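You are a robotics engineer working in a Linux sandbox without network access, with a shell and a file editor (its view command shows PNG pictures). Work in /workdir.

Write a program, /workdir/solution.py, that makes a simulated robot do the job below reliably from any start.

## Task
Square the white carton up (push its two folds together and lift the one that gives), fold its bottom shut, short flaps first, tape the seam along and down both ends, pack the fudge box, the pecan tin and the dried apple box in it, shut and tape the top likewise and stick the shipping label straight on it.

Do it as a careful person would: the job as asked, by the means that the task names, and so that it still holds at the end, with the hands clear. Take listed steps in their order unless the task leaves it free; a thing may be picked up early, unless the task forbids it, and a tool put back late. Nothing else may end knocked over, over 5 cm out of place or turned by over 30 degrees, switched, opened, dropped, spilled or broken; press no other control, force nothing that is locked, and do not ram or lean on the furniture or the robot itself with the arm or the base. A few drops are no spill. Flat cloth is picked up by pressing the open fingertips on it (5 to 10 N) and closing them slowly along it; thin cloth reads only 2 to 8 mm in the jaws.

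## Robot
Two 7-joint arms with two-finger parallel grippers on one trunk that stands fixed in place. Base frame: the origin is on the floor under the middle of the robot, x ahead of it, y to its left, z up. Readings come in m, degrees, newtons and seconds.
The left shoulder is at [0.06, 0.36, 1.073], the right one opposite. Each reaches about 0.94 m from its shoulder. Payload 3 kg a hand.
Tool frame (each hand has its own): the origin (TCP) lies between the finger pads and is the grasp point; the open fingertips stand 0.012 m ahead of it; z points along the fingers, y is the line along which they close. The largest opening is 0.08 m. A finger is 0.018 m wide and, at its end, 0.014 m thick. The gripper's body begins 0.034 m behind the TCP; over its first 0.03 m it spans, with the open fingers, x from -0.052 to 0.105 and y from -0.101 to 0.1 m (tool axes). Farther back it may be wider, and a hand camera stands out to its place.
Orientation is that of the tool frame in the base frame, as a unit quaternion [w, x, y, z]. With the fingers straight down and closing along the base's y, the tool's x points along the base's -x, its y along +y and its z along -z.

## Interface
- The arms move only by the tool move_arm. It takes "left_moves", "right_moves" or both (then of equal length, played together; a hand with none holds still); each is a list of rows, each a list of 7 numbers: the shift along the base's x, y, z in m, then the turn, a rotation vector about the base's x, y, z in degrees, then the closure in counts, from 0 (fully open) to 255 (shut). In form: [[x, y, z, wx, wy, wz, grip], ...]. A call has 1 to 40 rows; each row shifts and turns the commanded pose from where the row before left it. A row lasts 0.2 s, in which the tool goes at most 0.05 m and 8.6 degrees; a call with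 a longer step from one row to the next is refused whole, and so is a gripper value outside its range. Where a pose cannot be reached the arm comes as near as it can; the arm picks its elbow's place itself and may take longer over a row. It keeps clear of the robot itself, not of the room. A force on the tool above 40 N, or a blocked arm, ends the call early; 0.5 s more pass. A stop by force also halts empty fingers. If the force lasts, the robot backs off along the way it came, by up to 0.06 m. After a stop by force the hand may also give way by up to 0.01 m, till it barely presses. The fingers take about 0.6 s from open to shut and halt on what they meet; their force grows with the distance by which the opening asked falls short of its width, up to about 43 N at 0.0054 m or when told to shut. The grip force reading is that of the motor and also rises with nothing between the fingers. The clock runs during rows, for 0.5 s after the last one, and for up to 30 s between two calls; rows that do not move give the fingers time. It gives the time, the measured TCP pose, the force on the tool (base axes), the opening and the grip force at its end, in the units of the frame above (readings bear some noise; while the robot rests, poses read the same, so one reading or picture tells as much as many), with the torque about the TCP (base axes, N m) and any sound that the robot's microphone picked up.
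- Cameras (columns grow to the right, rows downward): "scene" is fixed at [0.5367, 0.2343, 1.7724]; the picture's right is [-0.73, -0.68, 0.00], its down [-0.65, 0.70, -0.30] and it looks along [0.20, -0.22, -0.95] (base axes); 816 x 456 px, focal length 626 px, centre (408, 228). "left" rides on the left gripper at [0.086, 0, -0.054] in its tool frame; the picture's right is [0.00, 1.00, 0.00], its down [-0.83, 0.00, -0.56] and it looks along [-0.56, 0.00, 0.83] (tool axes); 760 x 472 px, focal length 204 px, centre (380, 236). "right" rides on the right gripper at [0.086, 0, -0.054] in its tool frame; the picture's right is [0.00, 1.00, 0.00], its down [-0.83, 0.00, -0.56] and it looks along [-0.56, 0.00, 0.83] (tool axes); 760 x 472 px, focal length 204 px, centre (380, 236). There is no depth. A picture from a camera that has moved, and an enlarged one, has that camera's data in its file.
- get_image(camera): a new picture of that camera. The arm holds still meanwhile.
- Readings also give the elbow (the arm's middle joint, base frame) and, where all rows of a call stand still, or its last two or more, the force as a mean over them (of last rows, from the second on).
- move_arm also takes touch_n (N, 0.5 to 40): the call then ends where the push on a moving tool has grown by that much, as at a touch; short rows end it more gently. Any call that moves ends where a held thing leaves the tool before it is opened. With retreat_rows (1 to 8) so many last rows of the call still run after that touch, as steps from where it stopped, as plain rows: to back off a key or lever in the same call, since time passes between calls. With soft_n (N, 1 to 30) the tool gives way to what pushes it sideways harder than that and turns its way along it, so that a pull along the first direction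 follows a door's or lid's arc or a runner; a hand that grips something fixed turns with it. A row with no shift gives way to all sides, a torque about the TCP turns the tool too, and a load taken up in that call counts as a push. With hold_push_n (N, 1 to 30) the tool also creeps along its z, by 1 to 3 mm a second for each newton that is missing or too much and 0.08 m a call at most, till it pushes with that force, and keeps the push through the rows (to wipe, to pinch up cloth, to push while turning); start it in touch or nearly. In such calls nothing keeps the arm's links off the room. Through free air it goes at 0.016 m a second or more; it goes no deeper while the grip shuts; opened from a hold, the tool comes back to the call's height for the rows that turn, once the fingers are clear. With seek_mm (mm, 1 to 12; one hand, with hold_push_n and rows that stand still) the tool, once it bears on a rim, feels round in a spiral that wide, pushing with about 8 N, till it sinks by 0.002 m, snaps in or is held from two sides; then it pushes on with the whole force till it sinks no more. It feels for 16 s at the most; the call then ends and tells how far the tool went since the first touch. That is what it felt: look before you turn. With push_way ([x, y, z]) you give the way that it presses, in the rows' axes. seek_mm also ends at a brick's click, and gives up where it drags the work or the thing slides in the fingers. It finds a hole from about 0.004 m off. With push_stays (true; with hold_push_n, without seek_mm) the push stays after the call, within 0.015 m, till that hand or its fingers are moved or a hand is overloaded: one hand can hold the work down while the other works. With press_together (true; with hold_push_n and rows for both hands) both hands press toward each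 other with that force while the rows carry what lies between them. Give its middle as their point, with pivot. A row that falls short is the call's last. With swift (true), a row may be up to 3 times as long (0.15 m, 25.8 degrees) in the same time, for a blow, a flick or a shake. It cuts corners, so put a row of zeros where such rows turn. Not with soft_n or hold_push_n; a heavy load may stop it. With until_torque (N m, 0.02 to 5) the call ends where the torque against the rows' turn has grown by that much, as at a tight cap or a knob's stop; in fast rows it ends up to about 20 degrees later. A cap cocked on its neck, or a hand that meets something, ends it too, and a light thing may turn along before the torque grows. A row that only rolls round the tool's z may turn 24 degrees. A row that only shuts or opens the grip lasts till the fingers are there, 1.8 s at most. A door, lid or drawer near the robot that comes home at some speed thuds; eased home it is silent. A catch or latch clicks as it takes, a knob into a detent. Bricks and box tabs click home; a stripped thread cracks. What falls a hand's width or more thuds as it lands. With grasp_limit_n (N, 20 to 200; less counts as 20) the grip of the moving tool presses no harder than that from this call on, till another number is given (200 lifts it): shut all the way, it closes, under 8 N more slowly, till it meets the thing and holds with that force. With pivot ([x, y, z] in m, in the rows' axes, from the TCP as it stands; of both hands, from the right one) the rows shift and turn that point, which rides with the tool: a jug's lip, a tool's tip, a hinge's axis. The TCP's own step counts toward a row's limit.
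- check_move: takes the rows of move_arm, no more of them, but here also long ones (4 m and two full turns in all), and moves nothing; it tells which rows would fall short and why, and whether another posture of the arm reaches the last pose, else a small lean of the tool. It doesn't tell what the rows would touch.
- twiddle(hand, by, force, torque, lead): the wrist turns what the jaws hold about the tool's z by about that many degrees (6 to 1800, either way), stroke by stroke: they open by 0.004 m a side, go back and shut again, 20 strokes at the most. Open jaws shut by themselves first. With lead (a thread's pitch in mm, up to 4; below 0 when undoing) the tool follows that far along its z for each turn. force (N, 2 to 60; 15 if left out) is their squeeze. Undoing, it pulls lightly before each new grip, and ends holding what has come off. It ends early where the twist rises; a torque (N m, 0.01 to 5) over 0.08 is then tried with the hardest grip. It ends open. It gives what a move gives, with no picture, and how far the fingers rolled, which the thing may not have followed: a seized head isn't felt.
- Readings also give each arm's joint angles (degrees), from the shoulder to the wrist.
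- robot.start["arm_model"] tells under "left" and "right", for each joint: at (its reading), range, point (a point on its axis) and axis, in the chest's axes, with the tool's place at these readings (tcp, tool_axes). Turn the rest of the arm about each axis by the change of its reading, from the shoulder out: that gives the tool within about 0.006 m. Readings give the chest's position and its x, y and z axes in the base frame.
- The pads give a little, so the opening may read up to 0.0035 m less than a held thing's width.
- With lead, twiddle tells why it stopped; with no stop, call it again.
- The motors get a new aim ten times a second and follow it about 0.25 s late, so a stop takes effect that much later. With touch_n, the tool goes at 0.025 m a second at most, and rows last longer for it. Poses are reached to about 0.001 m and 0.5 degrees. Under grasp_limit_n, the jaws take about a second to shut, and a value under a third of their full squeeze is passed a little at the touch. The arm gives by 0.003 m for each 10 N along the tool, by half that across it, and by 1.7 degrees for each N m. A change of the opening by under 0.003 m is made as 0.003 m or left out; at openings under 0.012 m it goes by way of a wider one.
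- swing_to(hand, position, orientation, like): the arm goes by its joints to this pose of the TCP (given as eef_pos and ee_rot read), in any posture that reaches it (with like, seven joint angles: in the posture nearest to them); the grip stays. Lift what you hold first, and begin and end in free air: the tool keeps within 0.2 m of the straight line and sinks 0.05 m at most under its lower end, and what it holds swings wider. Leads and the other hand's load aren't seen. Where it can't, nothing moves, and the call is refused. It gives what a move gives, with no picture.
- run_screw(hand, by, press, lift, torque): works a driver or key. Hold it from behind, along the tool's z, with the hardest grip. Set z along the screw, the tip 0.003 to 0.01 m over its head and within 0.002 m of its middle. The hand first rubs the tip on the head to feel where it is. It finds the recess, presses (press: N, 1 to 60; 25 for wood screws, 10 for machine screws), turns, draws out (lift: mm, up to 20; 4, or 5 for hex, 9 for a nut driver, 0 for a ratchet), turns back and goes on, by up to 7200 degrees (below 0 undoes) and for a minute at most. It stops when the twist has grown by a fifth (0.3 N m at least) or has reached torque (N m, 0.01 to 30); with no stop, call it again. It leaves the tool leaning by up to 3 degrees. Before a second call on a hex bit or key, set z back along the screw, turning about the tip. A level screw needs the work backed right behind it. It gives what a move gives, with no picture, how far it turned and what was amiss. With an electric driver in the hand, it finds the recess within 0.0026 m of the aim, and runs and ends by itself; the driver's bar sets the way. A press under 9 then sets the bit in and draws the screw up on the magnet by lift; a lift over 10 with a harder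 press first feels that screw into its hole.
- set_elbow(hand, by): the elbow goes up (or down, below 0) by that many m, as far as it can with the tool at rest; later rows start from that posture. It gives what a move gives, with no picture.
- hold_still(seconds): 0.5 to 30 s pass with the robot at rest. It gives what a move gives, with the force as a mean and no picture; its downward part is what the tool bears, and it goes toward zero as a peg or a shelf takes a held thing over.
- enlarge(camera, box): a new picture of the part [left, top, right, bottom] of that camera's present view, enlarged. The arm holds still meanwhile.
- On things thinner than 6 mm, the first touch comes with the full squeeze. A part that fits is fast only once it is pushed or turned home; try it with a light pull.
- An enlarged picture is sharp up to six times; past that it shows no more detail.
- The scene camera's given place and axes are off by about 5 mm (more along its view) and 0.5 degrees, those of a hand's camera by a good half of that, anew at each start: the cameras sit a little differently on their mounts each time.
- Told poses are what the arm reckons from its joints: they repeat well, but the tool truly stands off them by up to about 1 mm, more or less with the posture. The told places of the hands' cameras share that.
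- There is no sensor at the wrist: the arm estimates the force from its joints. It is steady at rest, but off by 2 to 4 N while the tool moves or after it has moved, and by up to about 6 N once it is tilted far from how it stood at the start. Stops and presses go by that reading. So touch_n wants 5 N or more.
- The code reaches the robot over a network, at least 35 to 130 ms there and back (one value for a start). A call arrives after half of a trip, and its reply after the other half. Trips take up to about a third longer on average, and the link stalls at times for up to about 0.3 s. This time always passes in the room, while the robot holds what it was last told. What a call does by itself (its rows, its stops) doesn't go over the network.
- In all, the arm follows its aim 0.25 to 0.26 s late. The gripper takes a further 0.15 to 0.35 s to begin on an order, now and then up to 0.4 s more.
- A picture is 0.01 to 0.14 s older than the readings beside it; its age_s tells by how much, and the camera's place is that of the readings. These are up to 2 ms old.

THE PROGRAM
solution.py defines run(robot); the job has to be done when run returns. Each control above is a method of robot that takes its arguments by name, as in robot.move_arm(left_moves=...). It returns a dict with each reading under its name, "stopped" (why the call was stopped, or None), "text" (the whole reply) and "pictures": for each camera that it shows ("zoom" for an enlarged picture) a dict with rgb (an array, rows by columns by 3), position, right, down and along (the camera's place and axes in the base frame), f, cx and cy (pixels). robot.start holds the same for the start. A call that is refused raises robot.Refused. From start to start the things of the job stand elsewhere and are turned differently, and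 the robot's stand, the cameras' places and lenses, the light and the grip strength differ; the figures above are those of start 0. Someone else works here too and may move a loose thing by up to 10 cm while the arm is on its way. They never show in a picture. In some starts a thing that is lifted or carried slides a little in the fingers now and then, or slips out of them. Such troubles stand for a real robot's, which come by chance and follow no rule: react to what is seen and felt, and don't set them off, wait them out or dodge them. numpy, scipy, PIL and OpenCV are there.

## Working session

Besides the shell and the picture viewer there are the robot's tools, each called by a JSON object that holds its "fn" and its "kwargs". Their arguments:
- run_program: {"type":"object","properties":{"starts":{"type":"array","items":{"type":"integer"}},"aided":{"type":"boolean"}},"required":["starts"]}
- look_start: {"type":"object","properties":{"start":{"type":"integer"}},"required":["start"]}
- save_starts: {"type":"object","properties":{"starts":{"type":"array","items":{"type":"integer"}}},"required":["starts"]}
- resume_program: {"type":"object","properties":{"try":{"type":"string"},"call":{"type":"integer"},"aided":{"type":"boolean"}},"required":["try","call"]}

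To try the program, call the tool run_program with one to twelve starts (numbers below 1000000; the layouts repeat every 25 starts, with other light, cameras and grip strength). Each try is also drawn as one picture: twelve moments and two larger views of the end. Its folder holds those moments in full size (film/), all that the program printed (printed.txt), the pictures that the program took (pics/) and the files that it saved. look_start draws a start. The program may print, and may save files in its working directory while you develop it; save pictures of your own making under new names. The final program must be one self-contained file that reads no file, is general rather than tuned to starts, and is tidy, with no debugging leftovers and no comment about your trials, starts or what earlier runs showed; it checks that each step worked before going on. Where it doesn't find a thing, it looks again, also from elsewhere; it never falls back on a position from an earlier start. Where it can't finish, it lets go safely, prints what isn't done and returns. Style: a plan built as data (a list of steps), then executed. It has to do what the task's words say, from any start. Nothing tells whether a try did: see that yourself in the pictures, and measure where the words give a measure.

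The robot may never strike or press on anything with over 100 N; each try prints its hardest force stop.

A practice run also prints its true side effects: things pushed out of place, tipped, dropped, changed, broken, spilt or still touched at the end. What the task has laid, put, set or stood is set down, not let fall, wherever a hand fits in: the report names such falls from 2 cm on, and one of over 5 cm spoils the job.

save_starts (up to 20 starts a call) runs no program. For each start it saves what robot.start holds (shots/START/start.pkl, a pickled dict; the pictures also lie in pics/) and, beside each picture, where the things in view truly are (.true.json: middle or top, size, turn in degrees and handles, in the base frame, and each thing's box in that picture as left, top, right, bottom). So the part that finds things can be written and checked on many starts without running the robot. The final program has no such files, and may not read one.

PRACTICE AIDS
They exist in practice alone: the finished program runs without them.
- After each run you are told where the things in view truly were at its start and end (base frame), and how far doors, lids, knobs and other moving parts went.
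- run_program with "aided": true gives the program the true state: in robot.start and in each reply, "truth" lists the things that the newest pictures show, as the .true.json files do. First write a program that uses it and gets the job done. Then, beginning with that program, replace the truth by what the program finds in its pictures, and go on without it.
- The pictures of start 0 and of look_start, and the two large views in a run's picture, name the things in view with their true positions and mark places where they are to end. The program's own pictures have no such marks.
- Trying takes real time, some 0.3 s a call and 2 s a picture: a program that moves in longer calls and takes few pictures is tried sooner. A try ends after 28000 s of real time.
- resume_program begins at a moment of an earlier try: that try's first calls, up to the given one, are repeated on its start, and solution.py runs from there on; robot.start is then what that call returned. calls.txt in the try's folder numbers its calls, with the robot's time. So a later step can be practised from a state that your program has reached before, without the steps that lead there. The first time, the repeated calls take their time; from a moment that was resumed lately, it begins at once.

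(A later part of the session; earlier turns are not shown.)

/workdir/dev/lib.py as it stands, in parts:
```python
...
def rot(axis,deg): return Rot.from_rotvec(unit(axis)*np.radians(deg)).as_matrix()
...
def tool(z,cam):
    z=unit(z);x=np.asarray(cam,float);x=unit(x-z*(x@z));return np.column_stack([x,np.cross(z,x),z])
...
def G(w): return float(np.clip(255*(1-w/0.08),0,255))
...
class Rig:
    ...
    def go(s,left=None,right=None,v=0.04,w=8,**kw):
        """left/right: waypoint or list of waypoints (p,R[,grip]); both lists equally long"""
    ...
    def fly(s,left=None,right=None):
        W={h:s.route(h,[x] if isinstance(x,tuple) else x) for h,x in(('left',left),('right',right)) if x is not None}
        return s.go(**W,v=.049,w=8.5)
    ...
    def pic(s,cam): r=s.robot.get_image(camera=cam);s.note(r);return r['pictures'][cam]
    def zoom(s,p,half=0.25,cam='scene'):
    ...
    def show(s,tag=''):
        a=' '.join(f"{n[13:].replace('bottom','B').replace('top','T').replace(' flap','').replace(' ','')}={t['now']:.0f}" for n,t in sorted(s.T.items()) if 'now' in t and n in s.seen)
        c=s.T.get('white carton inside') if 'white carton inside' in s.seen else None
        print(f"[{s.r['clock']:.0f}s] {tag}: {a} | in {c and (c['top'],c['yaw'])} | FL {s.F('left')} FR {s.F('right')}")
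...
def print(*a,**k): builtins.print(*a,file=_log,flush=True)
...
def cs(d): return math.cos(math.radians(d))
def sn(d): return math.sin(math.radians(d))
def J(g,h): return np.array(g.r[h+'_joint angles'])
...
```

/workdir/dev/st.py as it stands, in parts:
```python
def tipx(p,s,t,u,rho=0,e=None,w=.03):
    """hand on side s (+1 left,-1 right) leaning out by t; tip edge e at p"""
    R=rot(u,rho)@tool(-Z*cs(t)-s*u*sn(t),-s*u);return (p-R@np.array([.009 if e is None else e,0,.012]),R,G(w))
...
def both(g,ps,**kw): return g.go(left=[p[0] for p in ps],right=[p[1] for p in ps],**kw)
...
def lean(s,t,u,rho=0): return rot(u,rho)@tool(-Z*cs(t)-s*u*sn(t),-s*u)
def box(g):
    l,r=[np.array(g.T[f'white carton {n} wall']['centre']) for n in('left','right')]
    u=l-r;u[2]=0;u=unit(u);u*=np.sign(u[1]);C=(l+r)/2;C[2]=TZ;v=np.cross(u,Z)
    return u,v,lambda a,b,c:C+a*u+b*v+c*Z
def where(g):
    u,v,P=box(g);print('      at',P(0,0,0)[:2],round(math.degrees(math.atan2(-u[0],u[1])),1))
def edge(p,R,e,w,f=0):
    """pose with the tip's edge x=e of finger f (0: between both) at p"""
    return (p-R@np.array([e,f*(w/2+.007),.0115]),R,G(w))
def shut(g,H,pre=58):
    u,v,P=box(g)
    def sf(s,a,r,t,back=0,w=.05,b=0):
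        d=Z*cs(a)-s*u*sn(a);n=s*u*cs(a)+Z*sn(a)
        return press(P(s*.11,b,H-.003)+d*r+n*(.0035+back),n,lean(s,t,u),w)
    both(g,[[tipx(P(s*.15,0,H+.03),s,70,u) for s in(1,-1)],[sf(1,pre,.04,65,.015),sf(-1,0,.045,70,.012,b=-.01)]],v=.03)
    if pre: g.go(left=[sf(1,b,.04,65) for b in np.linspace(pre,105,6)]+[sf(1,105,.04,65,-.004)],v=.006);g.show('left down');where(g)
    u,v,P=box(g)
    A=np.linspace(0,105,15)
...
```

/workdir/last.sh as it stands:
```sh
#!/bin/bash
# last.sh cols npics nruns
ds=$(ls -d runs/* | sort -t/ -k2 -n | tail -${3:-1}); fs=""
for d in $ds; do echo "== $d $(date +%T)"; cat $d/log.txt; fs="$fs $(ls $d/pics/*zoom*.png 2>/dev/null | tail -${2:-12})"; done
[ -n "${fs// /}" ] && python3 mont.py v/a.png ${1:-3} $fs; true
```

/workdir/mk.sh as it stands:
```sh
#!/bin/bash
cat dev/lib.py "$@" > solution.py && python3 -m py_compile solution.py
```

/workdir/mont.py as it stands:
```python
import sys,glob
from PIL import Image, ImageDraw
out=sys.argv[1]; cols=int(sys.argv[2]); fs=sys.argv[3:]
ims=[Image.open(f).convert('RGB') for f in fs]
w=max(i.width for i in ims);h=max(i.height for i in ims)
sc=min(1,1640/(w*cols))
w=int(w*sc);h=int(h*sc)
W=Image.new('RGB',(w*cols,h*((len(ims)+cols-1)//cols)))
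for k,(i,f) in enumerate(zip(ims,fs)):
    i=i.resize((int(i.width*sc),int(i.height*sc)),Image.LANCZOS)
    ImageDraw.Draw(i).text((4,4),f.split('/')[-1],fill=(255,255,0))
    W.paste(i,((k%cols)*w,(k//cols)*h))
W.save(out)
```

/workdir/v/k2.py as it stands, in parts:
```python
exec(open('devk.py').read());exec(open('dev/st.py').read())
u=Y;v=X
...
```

View /workdir/v/a.png

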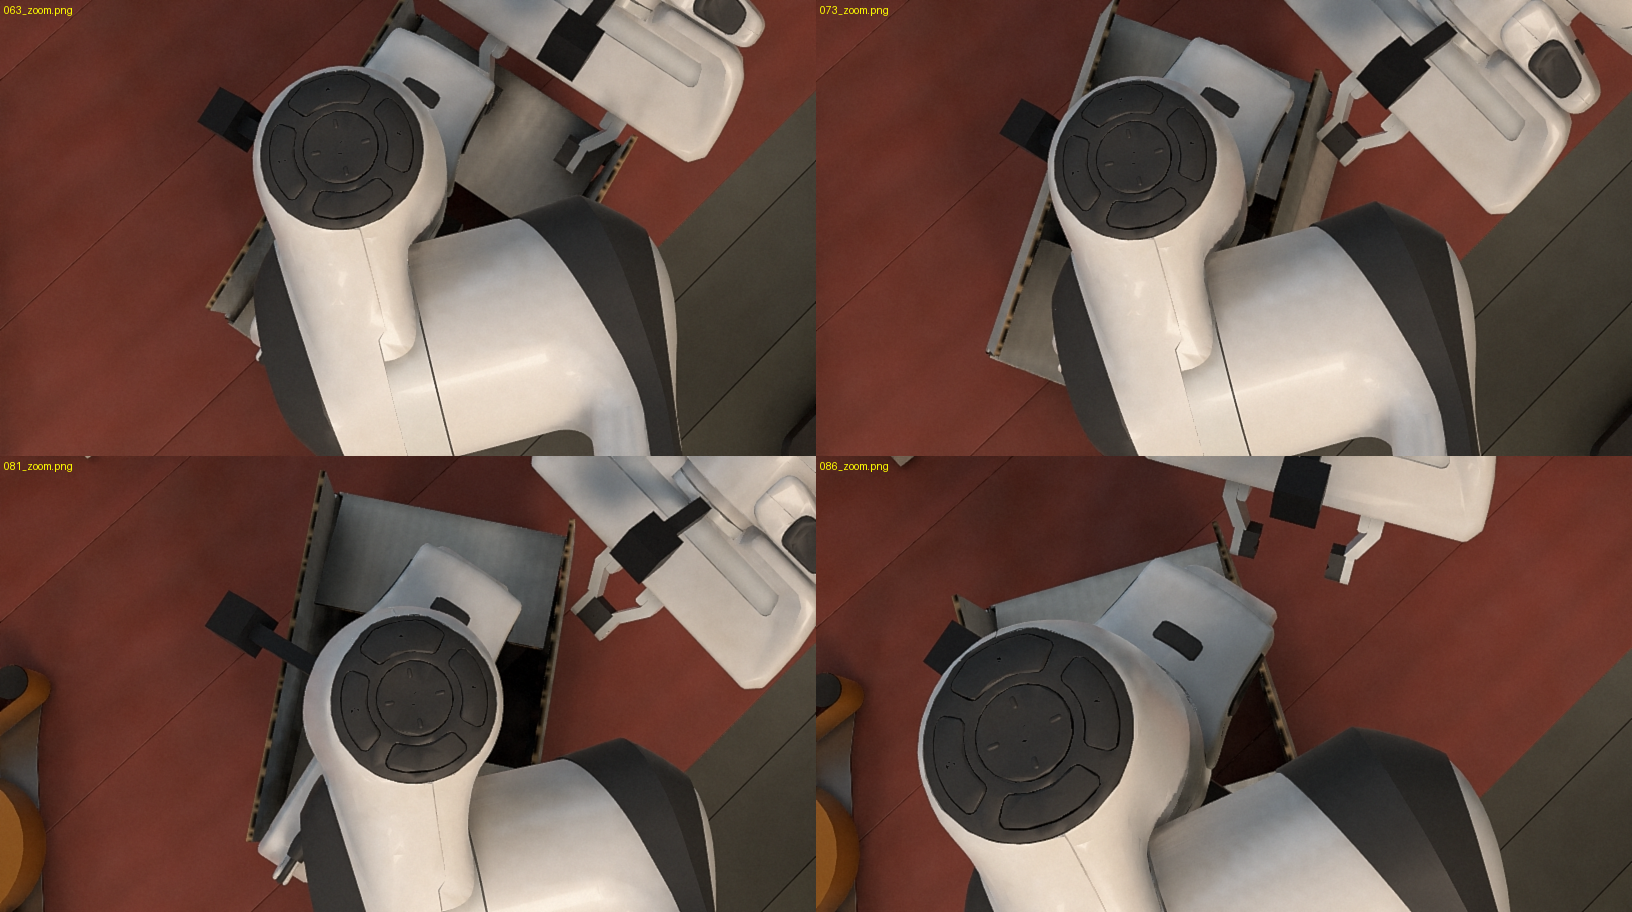

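```bash
cd /workdir
python3 - <<'EOF'
s=open('dev/st.py').read()
s=s[:s.index('def shut(')]
s+='''def short(g,H,pre=58):
    u,v,P=box(g)
    def sf(s,a,back=0,r=.036,t=70,w=.05):
        d=Z*cs(a)-s*u*sn(a);n=s*u*cs(a)+Z*sn(a);R=lean(s,t,u)
        p,_,k=edge(P(s*.11,0,H-.003)+d*r+n*(.0035+back),R,-.009,w)
        return (p+n*max(0,-.018*(R[:,0]@n)),R,k)
    both(g,[[tipx(P(s*.15,0,H+.03),s,70,u) for s in(1,-1)],[sf(1,pre,.015),sf(-1,0,.012)]],v=.03)
    if pre: g.go(left=[sf(1,b) for b in np.linspace(pre,105,6)]+[sf(1,105,-.007)],v=.006);g.show('left down');where(g)
    A=np.linspace(0,105,15)
    g.go(left=None if pre else [sf(1,b) for b in A],right=[sf(-1,b) for b in A]+[sf(-1,105,-.006)],v=.006);g.show('right down');where(g)
    u,v,P=box(g)
    Rb=rot(u,18)@tool(-Z,-v)
    g.go(left=[sf(1,b,.004) for b in(90,60)]+[tipx(P(.13,0,H+.09),1,50,u)],v=.02)
    at=lambda a,z:edge(P(a,.005,H+z),Rb,-.009,.08)
    g.fly(left=[at(.07,.1),at(.02,.06)]);print(J(g,'left'))
    g.go(left=[at(.016,.04),at(.004,.015),at(0,-.004)],v=.008);g.show('left holds');where(g);g.zoom(P(0,0,H),.25)
    u,v,P=box(g)
    g.go(right=[sf(-1,90,.01),tipx(P(-.15,-.02,H+.045),-1,75,u,w=.05)],v=.02)
def long(g,H):
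    u,v,P=box(g)
    def pin(s,a,w,out=0,r=.058):
        Q=rot(u,-s*a);R=Q@lean(s,85,u)
        return (P(s*(.096+out),s*.075,H+.0005)+Q@(Z*r+s*v*.00175),R,G(w))
    g.go(right=[pin(-1,0,.05,.05),pin(-1,0,.05)],v=.02);g.go(right=pin(-1,0,0));g.show('near pinched');print(g.r['right_gripper_width'],g.r['right_grasp_force'],J(g,'right'));where(g)
    g.go(right=[pin(-1,a,0) for a in range(5,41,5)],v=.01,w=5);g.show('near 40');where(g);g.zoom(P(0,0,H),.25)
    p,R=g.cmd['left']
    g.go(left=[(p-R[:,2]*.11,R,G(.05))],v=.03);g.show('left up')
    g.go(right=[pin(-1,a,0) for a in range(45,76,5)],v=.01,w=5);g.show('near 75');where(g)
    u,v,P=box(g)
    g.fly(left=[tipx(P(.17,.05,H+.13),1,60,u,w=.05),pin(1,0,.05,.05)]);g.go(left=pin(1,0,.05),v=.02);g.go(left=pin(1,0,0));g.show('far pinched');print(g.r['left_gripper_width'],J(g,'left'));where(g)
    g.go(left=[pin(1,a,0) for a in range(5,76,5)],v=.01,w=5);g.show('far 75');where(g);g.zoom(P(0,0,H),.25)
    both(g,[[pin(s,a,0) for s in(1,-1)] for a in(65,55,42)],v=.015)
    both(g,[[pin(s,42,.03) for s in(1,-1)]]);both(g,[[pin(s,42,.03,.05) for s in(1,-1)]],v=.015);g.show('free');where(g)
    u,v,P=box(g)
    hold=lambda z,a=-.078:edge(P(a,0,H+z),lean(-1,55,u),-.009,.06)
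    g.go(right=[hold(.09,-.14),hold(.075)],v=.03)
    g.go(right=hold(.0),v=.008);g.show('right holds');where(g);g.zoom(P(0,0,H),.25)
'''
open('dev/st.py','w').write(s)
EOF
cat > dev/e1.py <<'EOF'
def main(robot):
    g=Rig(robot,(G(.036),G(.036)));g.pic('scene');short(g,.176);long(g,.176)
EOF
./mk.sh dev/st.py dev/e1.py
```

```text
(no output)
```

{"fn": "resume_program", "kwargs": {"try": "031_start37", "call": 37, "aided": true}}

```text
start 37: the program ran to its end; ended at 115 s after 27 calls; force stops 0; side effects: gift carton back bottom is still touched; gift carton front bottom is still touched; picture: runs/033_start37/film.png
truly, at the start (base frame, m): fudge box middle [0.677, -0.237, 0.758], turned 3.0 degrees; white carton inside top [0.643, 0.178, 0.818], turned -89.0 degrees; pecan tin middle [0.507, -0.434, 0.771], turned -43.0 degrees; dried apple box middle [0.642, -0.367, 0.76], turned -29.0 degrees; shipping label middle [0.803, -0.216, 0.815], turned -115.0 degrees; white carton left bottom flap middle [0.602, 0.213, 0.748], turned to 0.0 degrees (shut 90.0, open 0.0); white carton left wall middle [0.687, 0.214, 0.748], turned to 2.0 degrees (shut 90.0, open 0.0); white carton front bottom flap middle [0.599, 0.177, 0.742], turned to 0.0 degrees (shut 90.0, open 0.0); white carton left top flap middle [0.772, 0.216, 0.748], turned to 0.0 degrees (shut 90.0, open 0.0); white carton front top flap middle [0.776, 0.18, 0.742], turned to 0.0 degrees (shut 90.0, open 0.0); white carton back bottom flap middle [0.601, 0.027, 0.751], turned to 0.0 degrees (shut 90.0, open 0.0); white carton back wall middle [0.69, 0.029, 0.751], turned to 178.0 degrees (shut 90.0, open 0.0); white carton back top flap middle [0.779, 0.031, 0.751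], turned to 0.0 degrees (shut 90.0, open 0.0)
truly, at the end (base frame, m): white carton middle [0.639, 0.119, 0.866], turned -88.0 degrees; white carton inside top [0.716, 0.122, 0.91], turned -88.0 degrees; dried apple box middle [0.642, -0.367, 0.76], turned -29.0 degrees; shipping label middle [0.803, -0.216, 0.815], turned -115.0 degrees; white carton right bottom flap middle [0.721, 0.045, 0.912], turned to 89.5 degrees (shut 90.0, open 0.0); white carton front bottom flap middle [0.673, 0.12, 0.935], turned to 60.3 degrees (shut 90.0, open 0.0); white carton right wall middle [0.721, 0.007, 0.865], turned to 87.4 degrees (shut 90.0, open 0.0); white carton left bottom flap middle [0.712, 0.192, 0.913], turned to 89.0 degrees (shut 90.0, open 0.0); white carton left wall middle [0.711, 0.231, 0.865], turned to 87.4 degrees (shut 90.0, open 0.0); white carton back bottom flap middle [0.756, 0.117, 0.919], turned to 83.5 degrees (shut 90.0, open 0.0); white carton back wall middle [0.793, 0.119, 0.864], turned to 92.6 degrees (shut 90.0, open 0.0); white carton left top flap middle [0.71, 0.231, 0.78], turned to -0.1 degrees (shut 90.0, open 0.0); white carton front top flap middle [0.637, 0.119, 0.778], turned to -0.5 degrees (shut 90.0, open 0.0); white carton back top flap middle [0.781, 0.118, 0.777], turned to 15.3 degrees (shut 90.0, open 0.0); blue tape gun middle [0.921, 0.409, 0.769], turned -44.0 degrees; label feeder middle [0.826, -0.227, 0.777], turned -115.0 degrees
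truly, parts that move: white carton left bottom flap turns from 90 (shut) to 0 (open) degrees: 0 at the start, 0 to 110.1 on the way, 89 at the end; white carton left wall turns from 90 (shut) to 0 (open) degrees: 2 at the start, 2 to 87.6 on the way, 87.4 at the end; white carton front bottom flap turns from 90 (shut) to 0 (open) degrees: 0 at the start, -1.4 to 69.3 on the way, 60.3 at the end; white carton left top flap turns from 90 (shut) to 0 (open) degrees: 0 at the start, -0.1 to 0 on the way, -0.1 at the end; white carton front top flap turns from 90 (shut) to 0 (open) degrees: 0 at the start, -0.5 to 0.7 on the way, -0.5 at the end; white carton back bottom flap turns from 90 (shut) to 0 (open) degrees: 0 at the start, -1.2 to 83.5 on the way, 83.5 at the end; white carton back wall turns from 90 (shut) to 0 (open) degrees: 178 at the start, 92.4 to 178 on the way, 92.6 at the end; white carton back top flap turns from 90 (shut) to 0 (open) degrees: 0 at the start, -0.1 to 15.3 on the way, 15.3 at the end
```

```bash
cd /workdir && ./last.sh 2 4 1
```

```text
== runs/033_start37 15:29:41
[71s] left down: backB=-1 backwall=93 frontB=-1 frontT=0 leftB=110 leftT=0 leftwall=87 rightB=1 rightT=-0 rightwall=87 | in ([0.677, 0.122, 0.917], -91.0) | FL [ 2.7 -4.2  9.5] FR [ 0.9 -1.3 -2.4]
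      at [0.677  0.1165] -1.0
[76s] right down: backB=-0 backwall=93 frontB=-1 frontT=1 leftB=107 leftT=-0 leftwall=87 rightB=108 rightT=0 rightwall=87 | in ([0.681, 0.13, 0.911], -88.0) | FL [ 3.  -0.2  4.4] FR [0.9 1.6 7. ]
      at [0.6815 0.127 ] 1.8
[ -8.   39.6  35.3  77.9 -14.   85.4  29.1]
[84s] left holds: backB=-1 backT=-0 backwall=93 frontB=-1 frontT=1 leftB=91 leftwall=87 rightB=108 rightT=0 rightwall=87 | in ([0.681, 0.121, 0.911], -88.0) | FL [1.5 0.2 4.8] FR [-0.2  0.9  1.3]
      at [0.681 0.118] 2.0
[89s] near pinched: backB=-1 backT=0 backwall=93 frontB=-0 leftB=91 leftT=-0 leftwall=87 rightB=91 rightT=0 rightwall=87 | in None | FL [ 1.5 -0.2  5.5] FR [ 1.8 -0.1 -2.5]
0.0034 36.1 [-32.5  50.9  62.7 112.7  70.2  42.1  40.7]
      at [0.681 0.118] 2.0
[92s] near 40: backB=-1 backT=0 backwall=93 frontB=39 leftB=92 leftT=-0 leftwall=87 rightB=91 rightT=0 rightwall=87 | in None | FL [ 2.1 -0.5  5. ] FR [ 1.6 -2.2 -0.9]
      at [0.681 0.118] 2.0
[93s] left up: backB=-1 backT=-0 backwall=93 frontB=39 leftB=88 leftT=-0 leftwall=87 rightB=83 rightT=0 rightwall=87 | in None | FL [1.  0.4 0.6] FR [ 2.2 -0.8  0.1]
[95s] near 75: backB=-1 backT=2 backwall=92 frontB=69 leftB=89 leftT=-0 leftwall=88 rightB=88 rightT=0 rightwall=88 | in None | FL [1.3 0.  1.3] FR [ 0.5 -1.6  9.6]
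      at [0.6845 0.118 ] 1.8
[102s] far pinched: backB=-0 backT=3 backwall=92 frontB=69 leftB=89 leftT=-0 leftwall=88 rightB=88 rightT=0 rightwall=88 | in None | FL [ 4.3 -0.7  1. ] FR [ 0.3 -2.2  9.6]
0.0034 [-36.4  54.5  44.1  87.4  55.5  68.6  55.7]
      at [0.6845 0.1185] 1.8
[106s] far 75: backB=70 backT=2 backwall=92 frontB=69 leftB=89 leftT=-0 leftwall=88 rightB=89 rightT=0 rightwall=88 | in None | FL [ 6.4 -0.8  5.6] FR [-0.6 -1.8  9. ]
      at [0.684  0.1185] 2.1
[110s] free: backB=34 backT=1 backwall=92 frontB=40 leftB=88 leftT=-0 leftwall=88 rightB=88 rightT=0 rightwall=88 | in ([0.684, 0.121, 0.911], -88.0) | FL [ 4.6 -2.7  0.6] FR [ 1.8 -1.2 -1.8]
      at [0.684 0.118] 1.5
[115s] right holds: backB=84 backT=15 backwall=93 frontB=60 leftB=89 leftT=-0 leftwall=87 rightB=90 rightT=0 rightwall=87 | in ([0.716, 0.122, 0.91], -88.0) | FL [ 4.7 -0.7  0. ] FR [-0.3 -1.  15.9]
      at [0.716 0.119] 2.6
```

View /workdir/v/a.png

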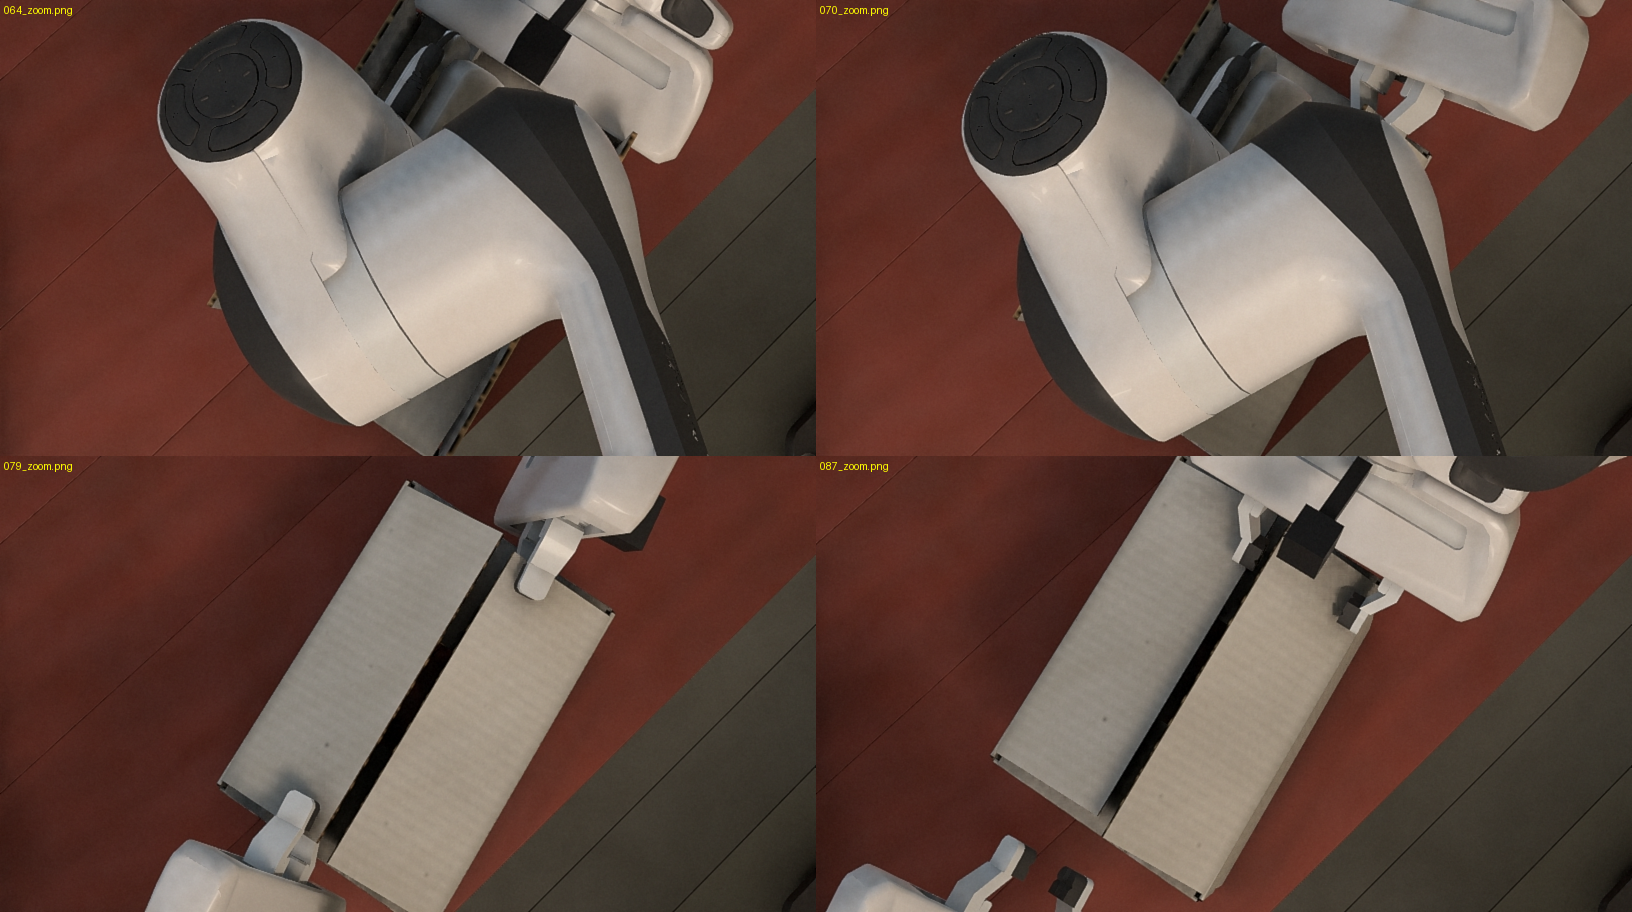

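```bash
cd /workdir; ls runs | tail -8; cat mk.sh last.sh
```

```text
026_start37
027_start37
028_start37
029_start37
030_start37
031_start37
032_start37
033_start37
#!/bin/bash
cat dev/lib.py "$@" > solution.py && python3 -m py_compile solution.py
#!/bin/bash
# last.sh cols npics nruns
ds=$(ls -d runs/* | sort -t/ -k2 -n | tail -${3:-1}); fs=""
for d in $ds; do echo "== $d $(date +%T)"; cat $d/log.txt; fs="$fs $(ls $d/pics/*zoom*.png 2>/dev/null | tail -${2:-12})"; done
[ -n "${fs// /}" ] && python3 mont.py v/a.png ${1:-3} $fs; true
```

```bash
cd /workdir; cat dev/lib.py
```

```text
import numpy as np, json, math
from scipy.spatial.transform import Rotation as Rot
np.set_printoptions(precision=4,suppress=True,linewidth=160)
X,Y,Z=np.eye(3)
TZ=0.74
def unit(v): v=np.asarray(v,float);return v/np.linalg.norm(v)
def q2R(q): return Rot.from_quat([q[1],q[2],q[3],q[0]]).as_matrix()
def R2q(R): q=Rot.from_matrix(R).as_quat();return [float(q[3]),float(q[0]),float(q[1]),float(q[2])]
def rot(axis,deg): return Rot.from_rotvec(unit(axis)*np.radians(deg)).as_matrix()
def rv(R): return Rot.from_matrix(R).as_rotvec(degrees=True)
def tool(z,cam):
    z=unit(z);x=np.asarray(cam,float);x=unit(x-z*(x@z));return np.column_stack([x,np.cross(z,x),z])
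DOWN=tool(-Z,-X)
def G(w): return float(np.clip(255*(1-w/0.08),0,255))
def proj(pic,p):
    d=np.array(p)-pic['position'];z=d@pic['along']
    return pic['cx']+pic['f']*(d@pic['right'])/z,pic['cy']+pic['f']*(d@pic['down'])/z
MODEL={'left': {'at': [12.37, -9.96, 6.52, 143.21, 1.65, 46.58, 17.62], 'range': [[-164.0, 164.0], [-99.0, 99.0], [-164.0, 164.0], [6.0, 174.0], [-164.0, 164.0], [-33.0, 179.0], [-209.0, 119.0]], 'point': [[0.06, 0.36, 0.0], [0.06, 0.36, 0.0], [0.0066, 0.3717, 0.3112], [0.0835, 0.3453, 0.3254], [0.4028, 0.2408, 0.122], [0.4028, 0.2408, 0.122], [0.4869, 0.2139, 0.0152]], 'axis': [[0.0, 0.0, -1.0], [0.2142, 0.9768, 0.0], [0.1689, -0.037, -0.9849], [0.3221, 0.9465, 0.0196], [-0.6931, 0.2216, 0.6859], [0.3033, 0.9529, -0.0013], [-0.0014, 0.0019, 1.0]], 'slides': [False, False, False, False, False, False, False], 'tcp': [0.487, 0.2137, -0.0848], 'tool_axes': [[-1.0, 0.0007, -0.0014], [0.0007, 1.0, -0.0019], [0.0014, -0.0019, -1.0]]}, 'right': {'at': [9.7, -14.13, 7.4, 135.96, 2.13, 58.09, 15.73], 'range': [[-164.0, 164.0], [-99.0, 99.0], [-164.0, 164.0], [6.0, 174.0], [-164.0, 164.0], [-33.0, 179.0], [-209.0, 119.0]], 'point': [[0.06, -0.36, 0.0], [0.06, -0.36, 0.0], [-0.016, -0.373, 0.3064], [0.0604, -0.3492, 0.3264], [0.4152, -0.2459, 0.1933], [0.4152, -0.2459, 0.1933], [0.4999, -0.222, 0.0863]], 'axis': [[0.0, 0.0, 1.0], [-0.1685, 0.9857, 0.0], [-0.2406, -0.0411, 0.9698], [-0.2902, 0.9565, -0.0314], [0.8168, 0.2304, -0.5288], [-0.2714, 0.9625, 0.0002], [-0.0003, 0.0001, -1.0]], 'slides': [False, False, False, False, False, False, False], 'tcp': [0.4998, -0.222, -0.0137], 'tool_axes': [[-1.0, -0.0003, 0.0003], [-0.0003, 1.0, 0.0001], [-0.0003, 0.0001, -1.0]]}}
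class Arm:
    def __init__(s,m,chest,axes):
        A=np.array(axes,float).T;c=np.array(chest,float)
        s.at=np.radians(m['at']);s.lo,s.hi=np.radians(np.array(m['range'],float)).T
        s.pt=np.array(m['point'])@A.T+c;ax=np.array(m['axis'])@A.T;s.ax=ax/np.linalg.norm(ax,axis=1)[:,None]
        s.tcp=A@np.array(m['tcp'])+c;U,_,Vt=np.linalg.svd(A@np.array(m['tool_axes']).T);s.R=U@Vt
        s.K=np.array([[[0,-a[2],a[1]],[a[2],0,-a[0]],[-a[1],a[0],0]] for a in s.ax]);s.K2=s.K@s.K
    def fk(s,q):
        d=q-s.at;E=np.eye(3)+np.sin(d)[:,None,None]*s.K+(1-np.cos(d))[:,None,None]*s.K2
        R=np.eye(3);t=np.zeros(3);P=np.empty((7,3));A=np.empty((7,3))
        for i in range(7):
            P[i]=R@s.pt[i]+t;A[i]=R@s.ax[i];R=R@E[i];t=P[i]-R@s.pt[i]
        return R@s.tcp+t,R@s.R,P,A
    def ik(s,p,R,q,iters=60,margin=0.03):
        q=np.array(q,float)
        for _ in range(iters):
            p1,R1,P,A=s.fk(q);e=np.r_[p-p1,0.3*np.radians(rv(R@R1.T))]
            n=np.linalg.norm(e)
            if n<3e-4: break
            J=np.vstack([np.cross(A,p1-P).T,0.3*A.T])
            if n>0.08: e=e*0.08/n
            dq=J.T@np.linalg.solve(J@J.T+4e-4*np.eye(6),e)
            stuck=((q<=s.lo+margin)&(dq<0))|((q>=s.hi-margin)&(dq>0))
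            if stuck.any():
                J[:,stuck]=0;dq=J.T@np.linalg.solve(J@J.T+4e-4*np.eye(6),e)
            q=np.clip(q+dq,s.lo+margin,s.hi-margin)
        return q,n
    def follow(s,q,poses):
        worst=0
        for p,R in poses:
            q=np.array(q);q[2]*=0.9
            q,n=s.ik(p,R,q,25);worst=max(worst,n)
        return q,worst
def arc(p0,R0,p1,R1,extra,step=.04,turn=8.):
    a=np.cross(R0[:,2],R1[:,2]);ang=math.degrees(math.atan2(np.linalg.norm(a),R0[:,2]@R1[:,2]));a=unit(a) if ang>1e-3 else X
    tw=rv((rot(a,ang)@R0).T@R1)[2]
    if extra: tw-=360*np.sign(tw)
    n=int(max(np.linalg.norm(p1-p0)/step,math.hypot(ang,tw)/turn))+1
    return [(p0+(p1-p0)*k/n,rot(a,ang*k/n)@R0@rot(Z,tw*k/n)) for k in range(1,n+1)]

class Rig:
    def __init__(s,robot,grip=(0,0)):
        s.robot=robot;s.r=robot.start;s.grip={'left':grip[0],'right':grip[1]};s.T={};s.cmd={};s.note(s.r);s.sync();s.n=0
        M=robot.start.get('arm_model') or MODEL;s.arm={h:Arm(M[h],[0,0,1.073],np.eye(3)) for h in M}
    def pose(s,h): return np.array(s.r[h+'_eef_pos']),q2R(s.r[h+'_ee_rot'])
    def sync(s):
        for h in('left','right'): s.cmd[h]=s.pose(h)
    def note(s,r):
        if 'left_eef_pos' in r: s.r=r
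        s.seen=set()
        for t in r.get('truth',[]) or []: s.T[t['name']]=t;s.seen.add(t['name'])
    def F(s,h): return np.array(s.r[h+'_force'])
    def go(s,left=None,right=None,v=0.04,w=8,**kw):
        """left/right: waypoint or list of waypoints (p,R[,grip]); both lists equally long"""
        W={h:([x] if isinstance(x,tuple) else list(x)) for h,x in(('left',left),('right',right)) if x is not None}
        n=max(len(x) for x in W.values());rows={h:[] for h in W};cur={h:s.cmd[h] for h in W}
        for i in range(n):
            d={};k=1
            for h in W:
                wp=W[h][min(i,len(W[h])-1)]
                p=cur[h][0] if wp[0] is None else np.array(wp[0],float);R=cur[h][1] if wp[1] is None else wp[1]
                if len(wp)>2: s.grip[h]=wp[2]
                d[h]=(p-cur[h][0],rv(R@cur[h][1].T));cur[h]=(p,R)
                k=max(k,math.ceil(np.linalg.norm(d[h][0])/v-1e-6),math.ceil(np.linalg.norm(d[h][1])/w-1e-6))
            for h in W: rows[h]+=[[*map(float,d[h][0]/k),*map(float,d[h][1]/k),float(s.grip[h])]]*k
        m=len(next(iter(rows.values())))
        for a in range(0,m,40):
            r=s.robot.move_arm(**{h+'_moves':rows[h][a:a+40] for h in W},**kw);s.note(r);s.n+=1
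            if r['stopped']:
                print('  STOP:',r['stopped']);s.sync();return False
        s.cmd.update(cur)
        for h in W:
            e=s.pose(h)[0]-cur[h][0]
            if np.linalg.norm(e)>0.02: print('  off',h,e,rv(s.pose(h)[1]@cur[h][1].T),J(s,h),repr(r['text'].split('clock')[0]));s.cmd[h]=s.pose(h)
        if any(k in kw for k in('hold_push_n','soft_n')): s.sync()
        return True
    def route(s,h,wps):
        q=np.radians(s.r[h+'_joint angles']);p0,R0=s.cmd[h];out=[]
        for wp in wps:
            p=p0 if wp[0] is None else np.array(wp[0],float);R=R0 if wp[1] is None else wp[1];best=None
            for extra in(0,1):
                ps=arc(p0,R0,p,R,extra);q1,e=s.arm[h].follow(q,ps)
                c=e*1000+extra*2+max(0,abs(math.degrees(q1[6])+45)-150)*.3+abs(math.degrees(q1[2]))*.03
                if best is None or c<best[0]: best=(c,ps,q1,e)
                if c<2: break
            if best[3]>.003: print('  route doubtful',h,p,round(best[3],3),np.degrees(best[2]).round())
            out+=[x+tuple(wp[2:]) for x in best[1]];q=best[2];p0,R0=p,R
        return out
    def fly(s,left=None,right=None):
        W={h:s.route(h,[x] if isinstance(x,tuple) else x) for h,x in(('left',left),('right',right)) if x is not None}
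        return s.go(**W,v=.049,w=8.5)
    def swing(s,h,p,R,like=None):
        kw={} if like is None else {'like':list(map(float,like))}
        r=s.robot.swing_to(hand=h,position=list(map(float,p)),orientation=R2q(R),**kw);s.note(r);s.cmd[h]=(np.array(p),R)
    def wait(s,t): s.note(s.robot.hold_still(seconds=t))
    def pic(s,cam): r=s.robot.get_image(camera=cam);s.note(r);return r['pictures'][cam]
    def zoom(s,p,half=0.25,cam='scene'):
        pic=s.robot.start['pictures'].get(cam) if cam=='scene' and 'scene' in s.robot.start['pictures'] else None
        if pic is None:
            pic=getattr(s,'sc',None) if cam=='scene' else None
            if pic is None:
                pic=s.pic(cam)
                if cam=='scene': s.sc=pic
        u,v=proj(pic,p);w=pic['f']*half/((np.array(p)-pic['position'])@pic['along']);H,Wd=pic['rgb'].shape[:2];h=w*H/Wd
        w=min(w,Wd/2);h=min(h,H/2);u=np.clip(u,w,Wd-w);v=np.clip(v,h,H-h)
        r=s.robot.enlarge(camera=cam,box=[int(u-w),int(v-h),int(u+w),int(v+h)]);s.note(r);return r['pictures']['zoom']
    def show(s,tag=''):
        a=' '.join(f"{n[13:].replace('bottom','B').replace('top','T').replace(' flap','').replace(' ','')}={t['now']:.0f}" for n,t in sorted(s.T.items()) if 'now' in t and n in s.seen)
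        c=s.T.get('white carton inside') if 'white carton inside' in s.seen else None
        print(f"[{s.r['clock']:.0f}s] {tag}: {a} | in {c and (c['top'],c['yaw'])} | FL {s.F('left')} FR {s.F('right')}")
import builtins,sys
_log=open('log.txt','w')
def print(*a,**k): builtins.print(*a,file=_log,flush=True)
def run(robot):
    try: main(robot)
    except Exception:
        import traceback;print(traceback.format_exc());builtins.print('EXC')
def wall(g):
    t=g.T
    for n,f in(('white carton left wall',0),('white carton right wall',0),('white carton back wall',1)):
        if n in g.seen: return round(180-t[n]['now'] if f else t[n]['now'],1)
def frame0(g):
    t=g.T['white carton inside'];a=np.radians(t['yaw']);u=-np.array([np.cos(a),np.sin(a),0]);v=np.cross(u,Z)
    C=np.array(t['top'])+v*0.044;C[2]=TZ
    return u,v,lambda a,b,c:C+a*u+b*v+c*Z
def cs(d): return math.cos(math.radians(d))
def sn(d): return math.sin(math.radians(d))
def J(g,h): return np.array(g.r[h+'_joint angles'])
def gun_tool(a,c,s=45):   # tool orientation for gun axes a, c
    return tool(a*sn(s)-c*cs(s),a*cs(s)+c*sn(s))
CAMP=np.array([.086,0,-.054]);CAMA=unit([-.5625,0,.8268])
def view(eye,at,up=Z):
    al=unit(np.array(at)-np.array(eye));xx=unit(np.array(up)-al*(np.array(up)@al))
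    z=al*CAMA[2]+xx*(-CAMA[0]);R=tool(z,xx);return (np.array(eye)-R@CAMP,R)
```

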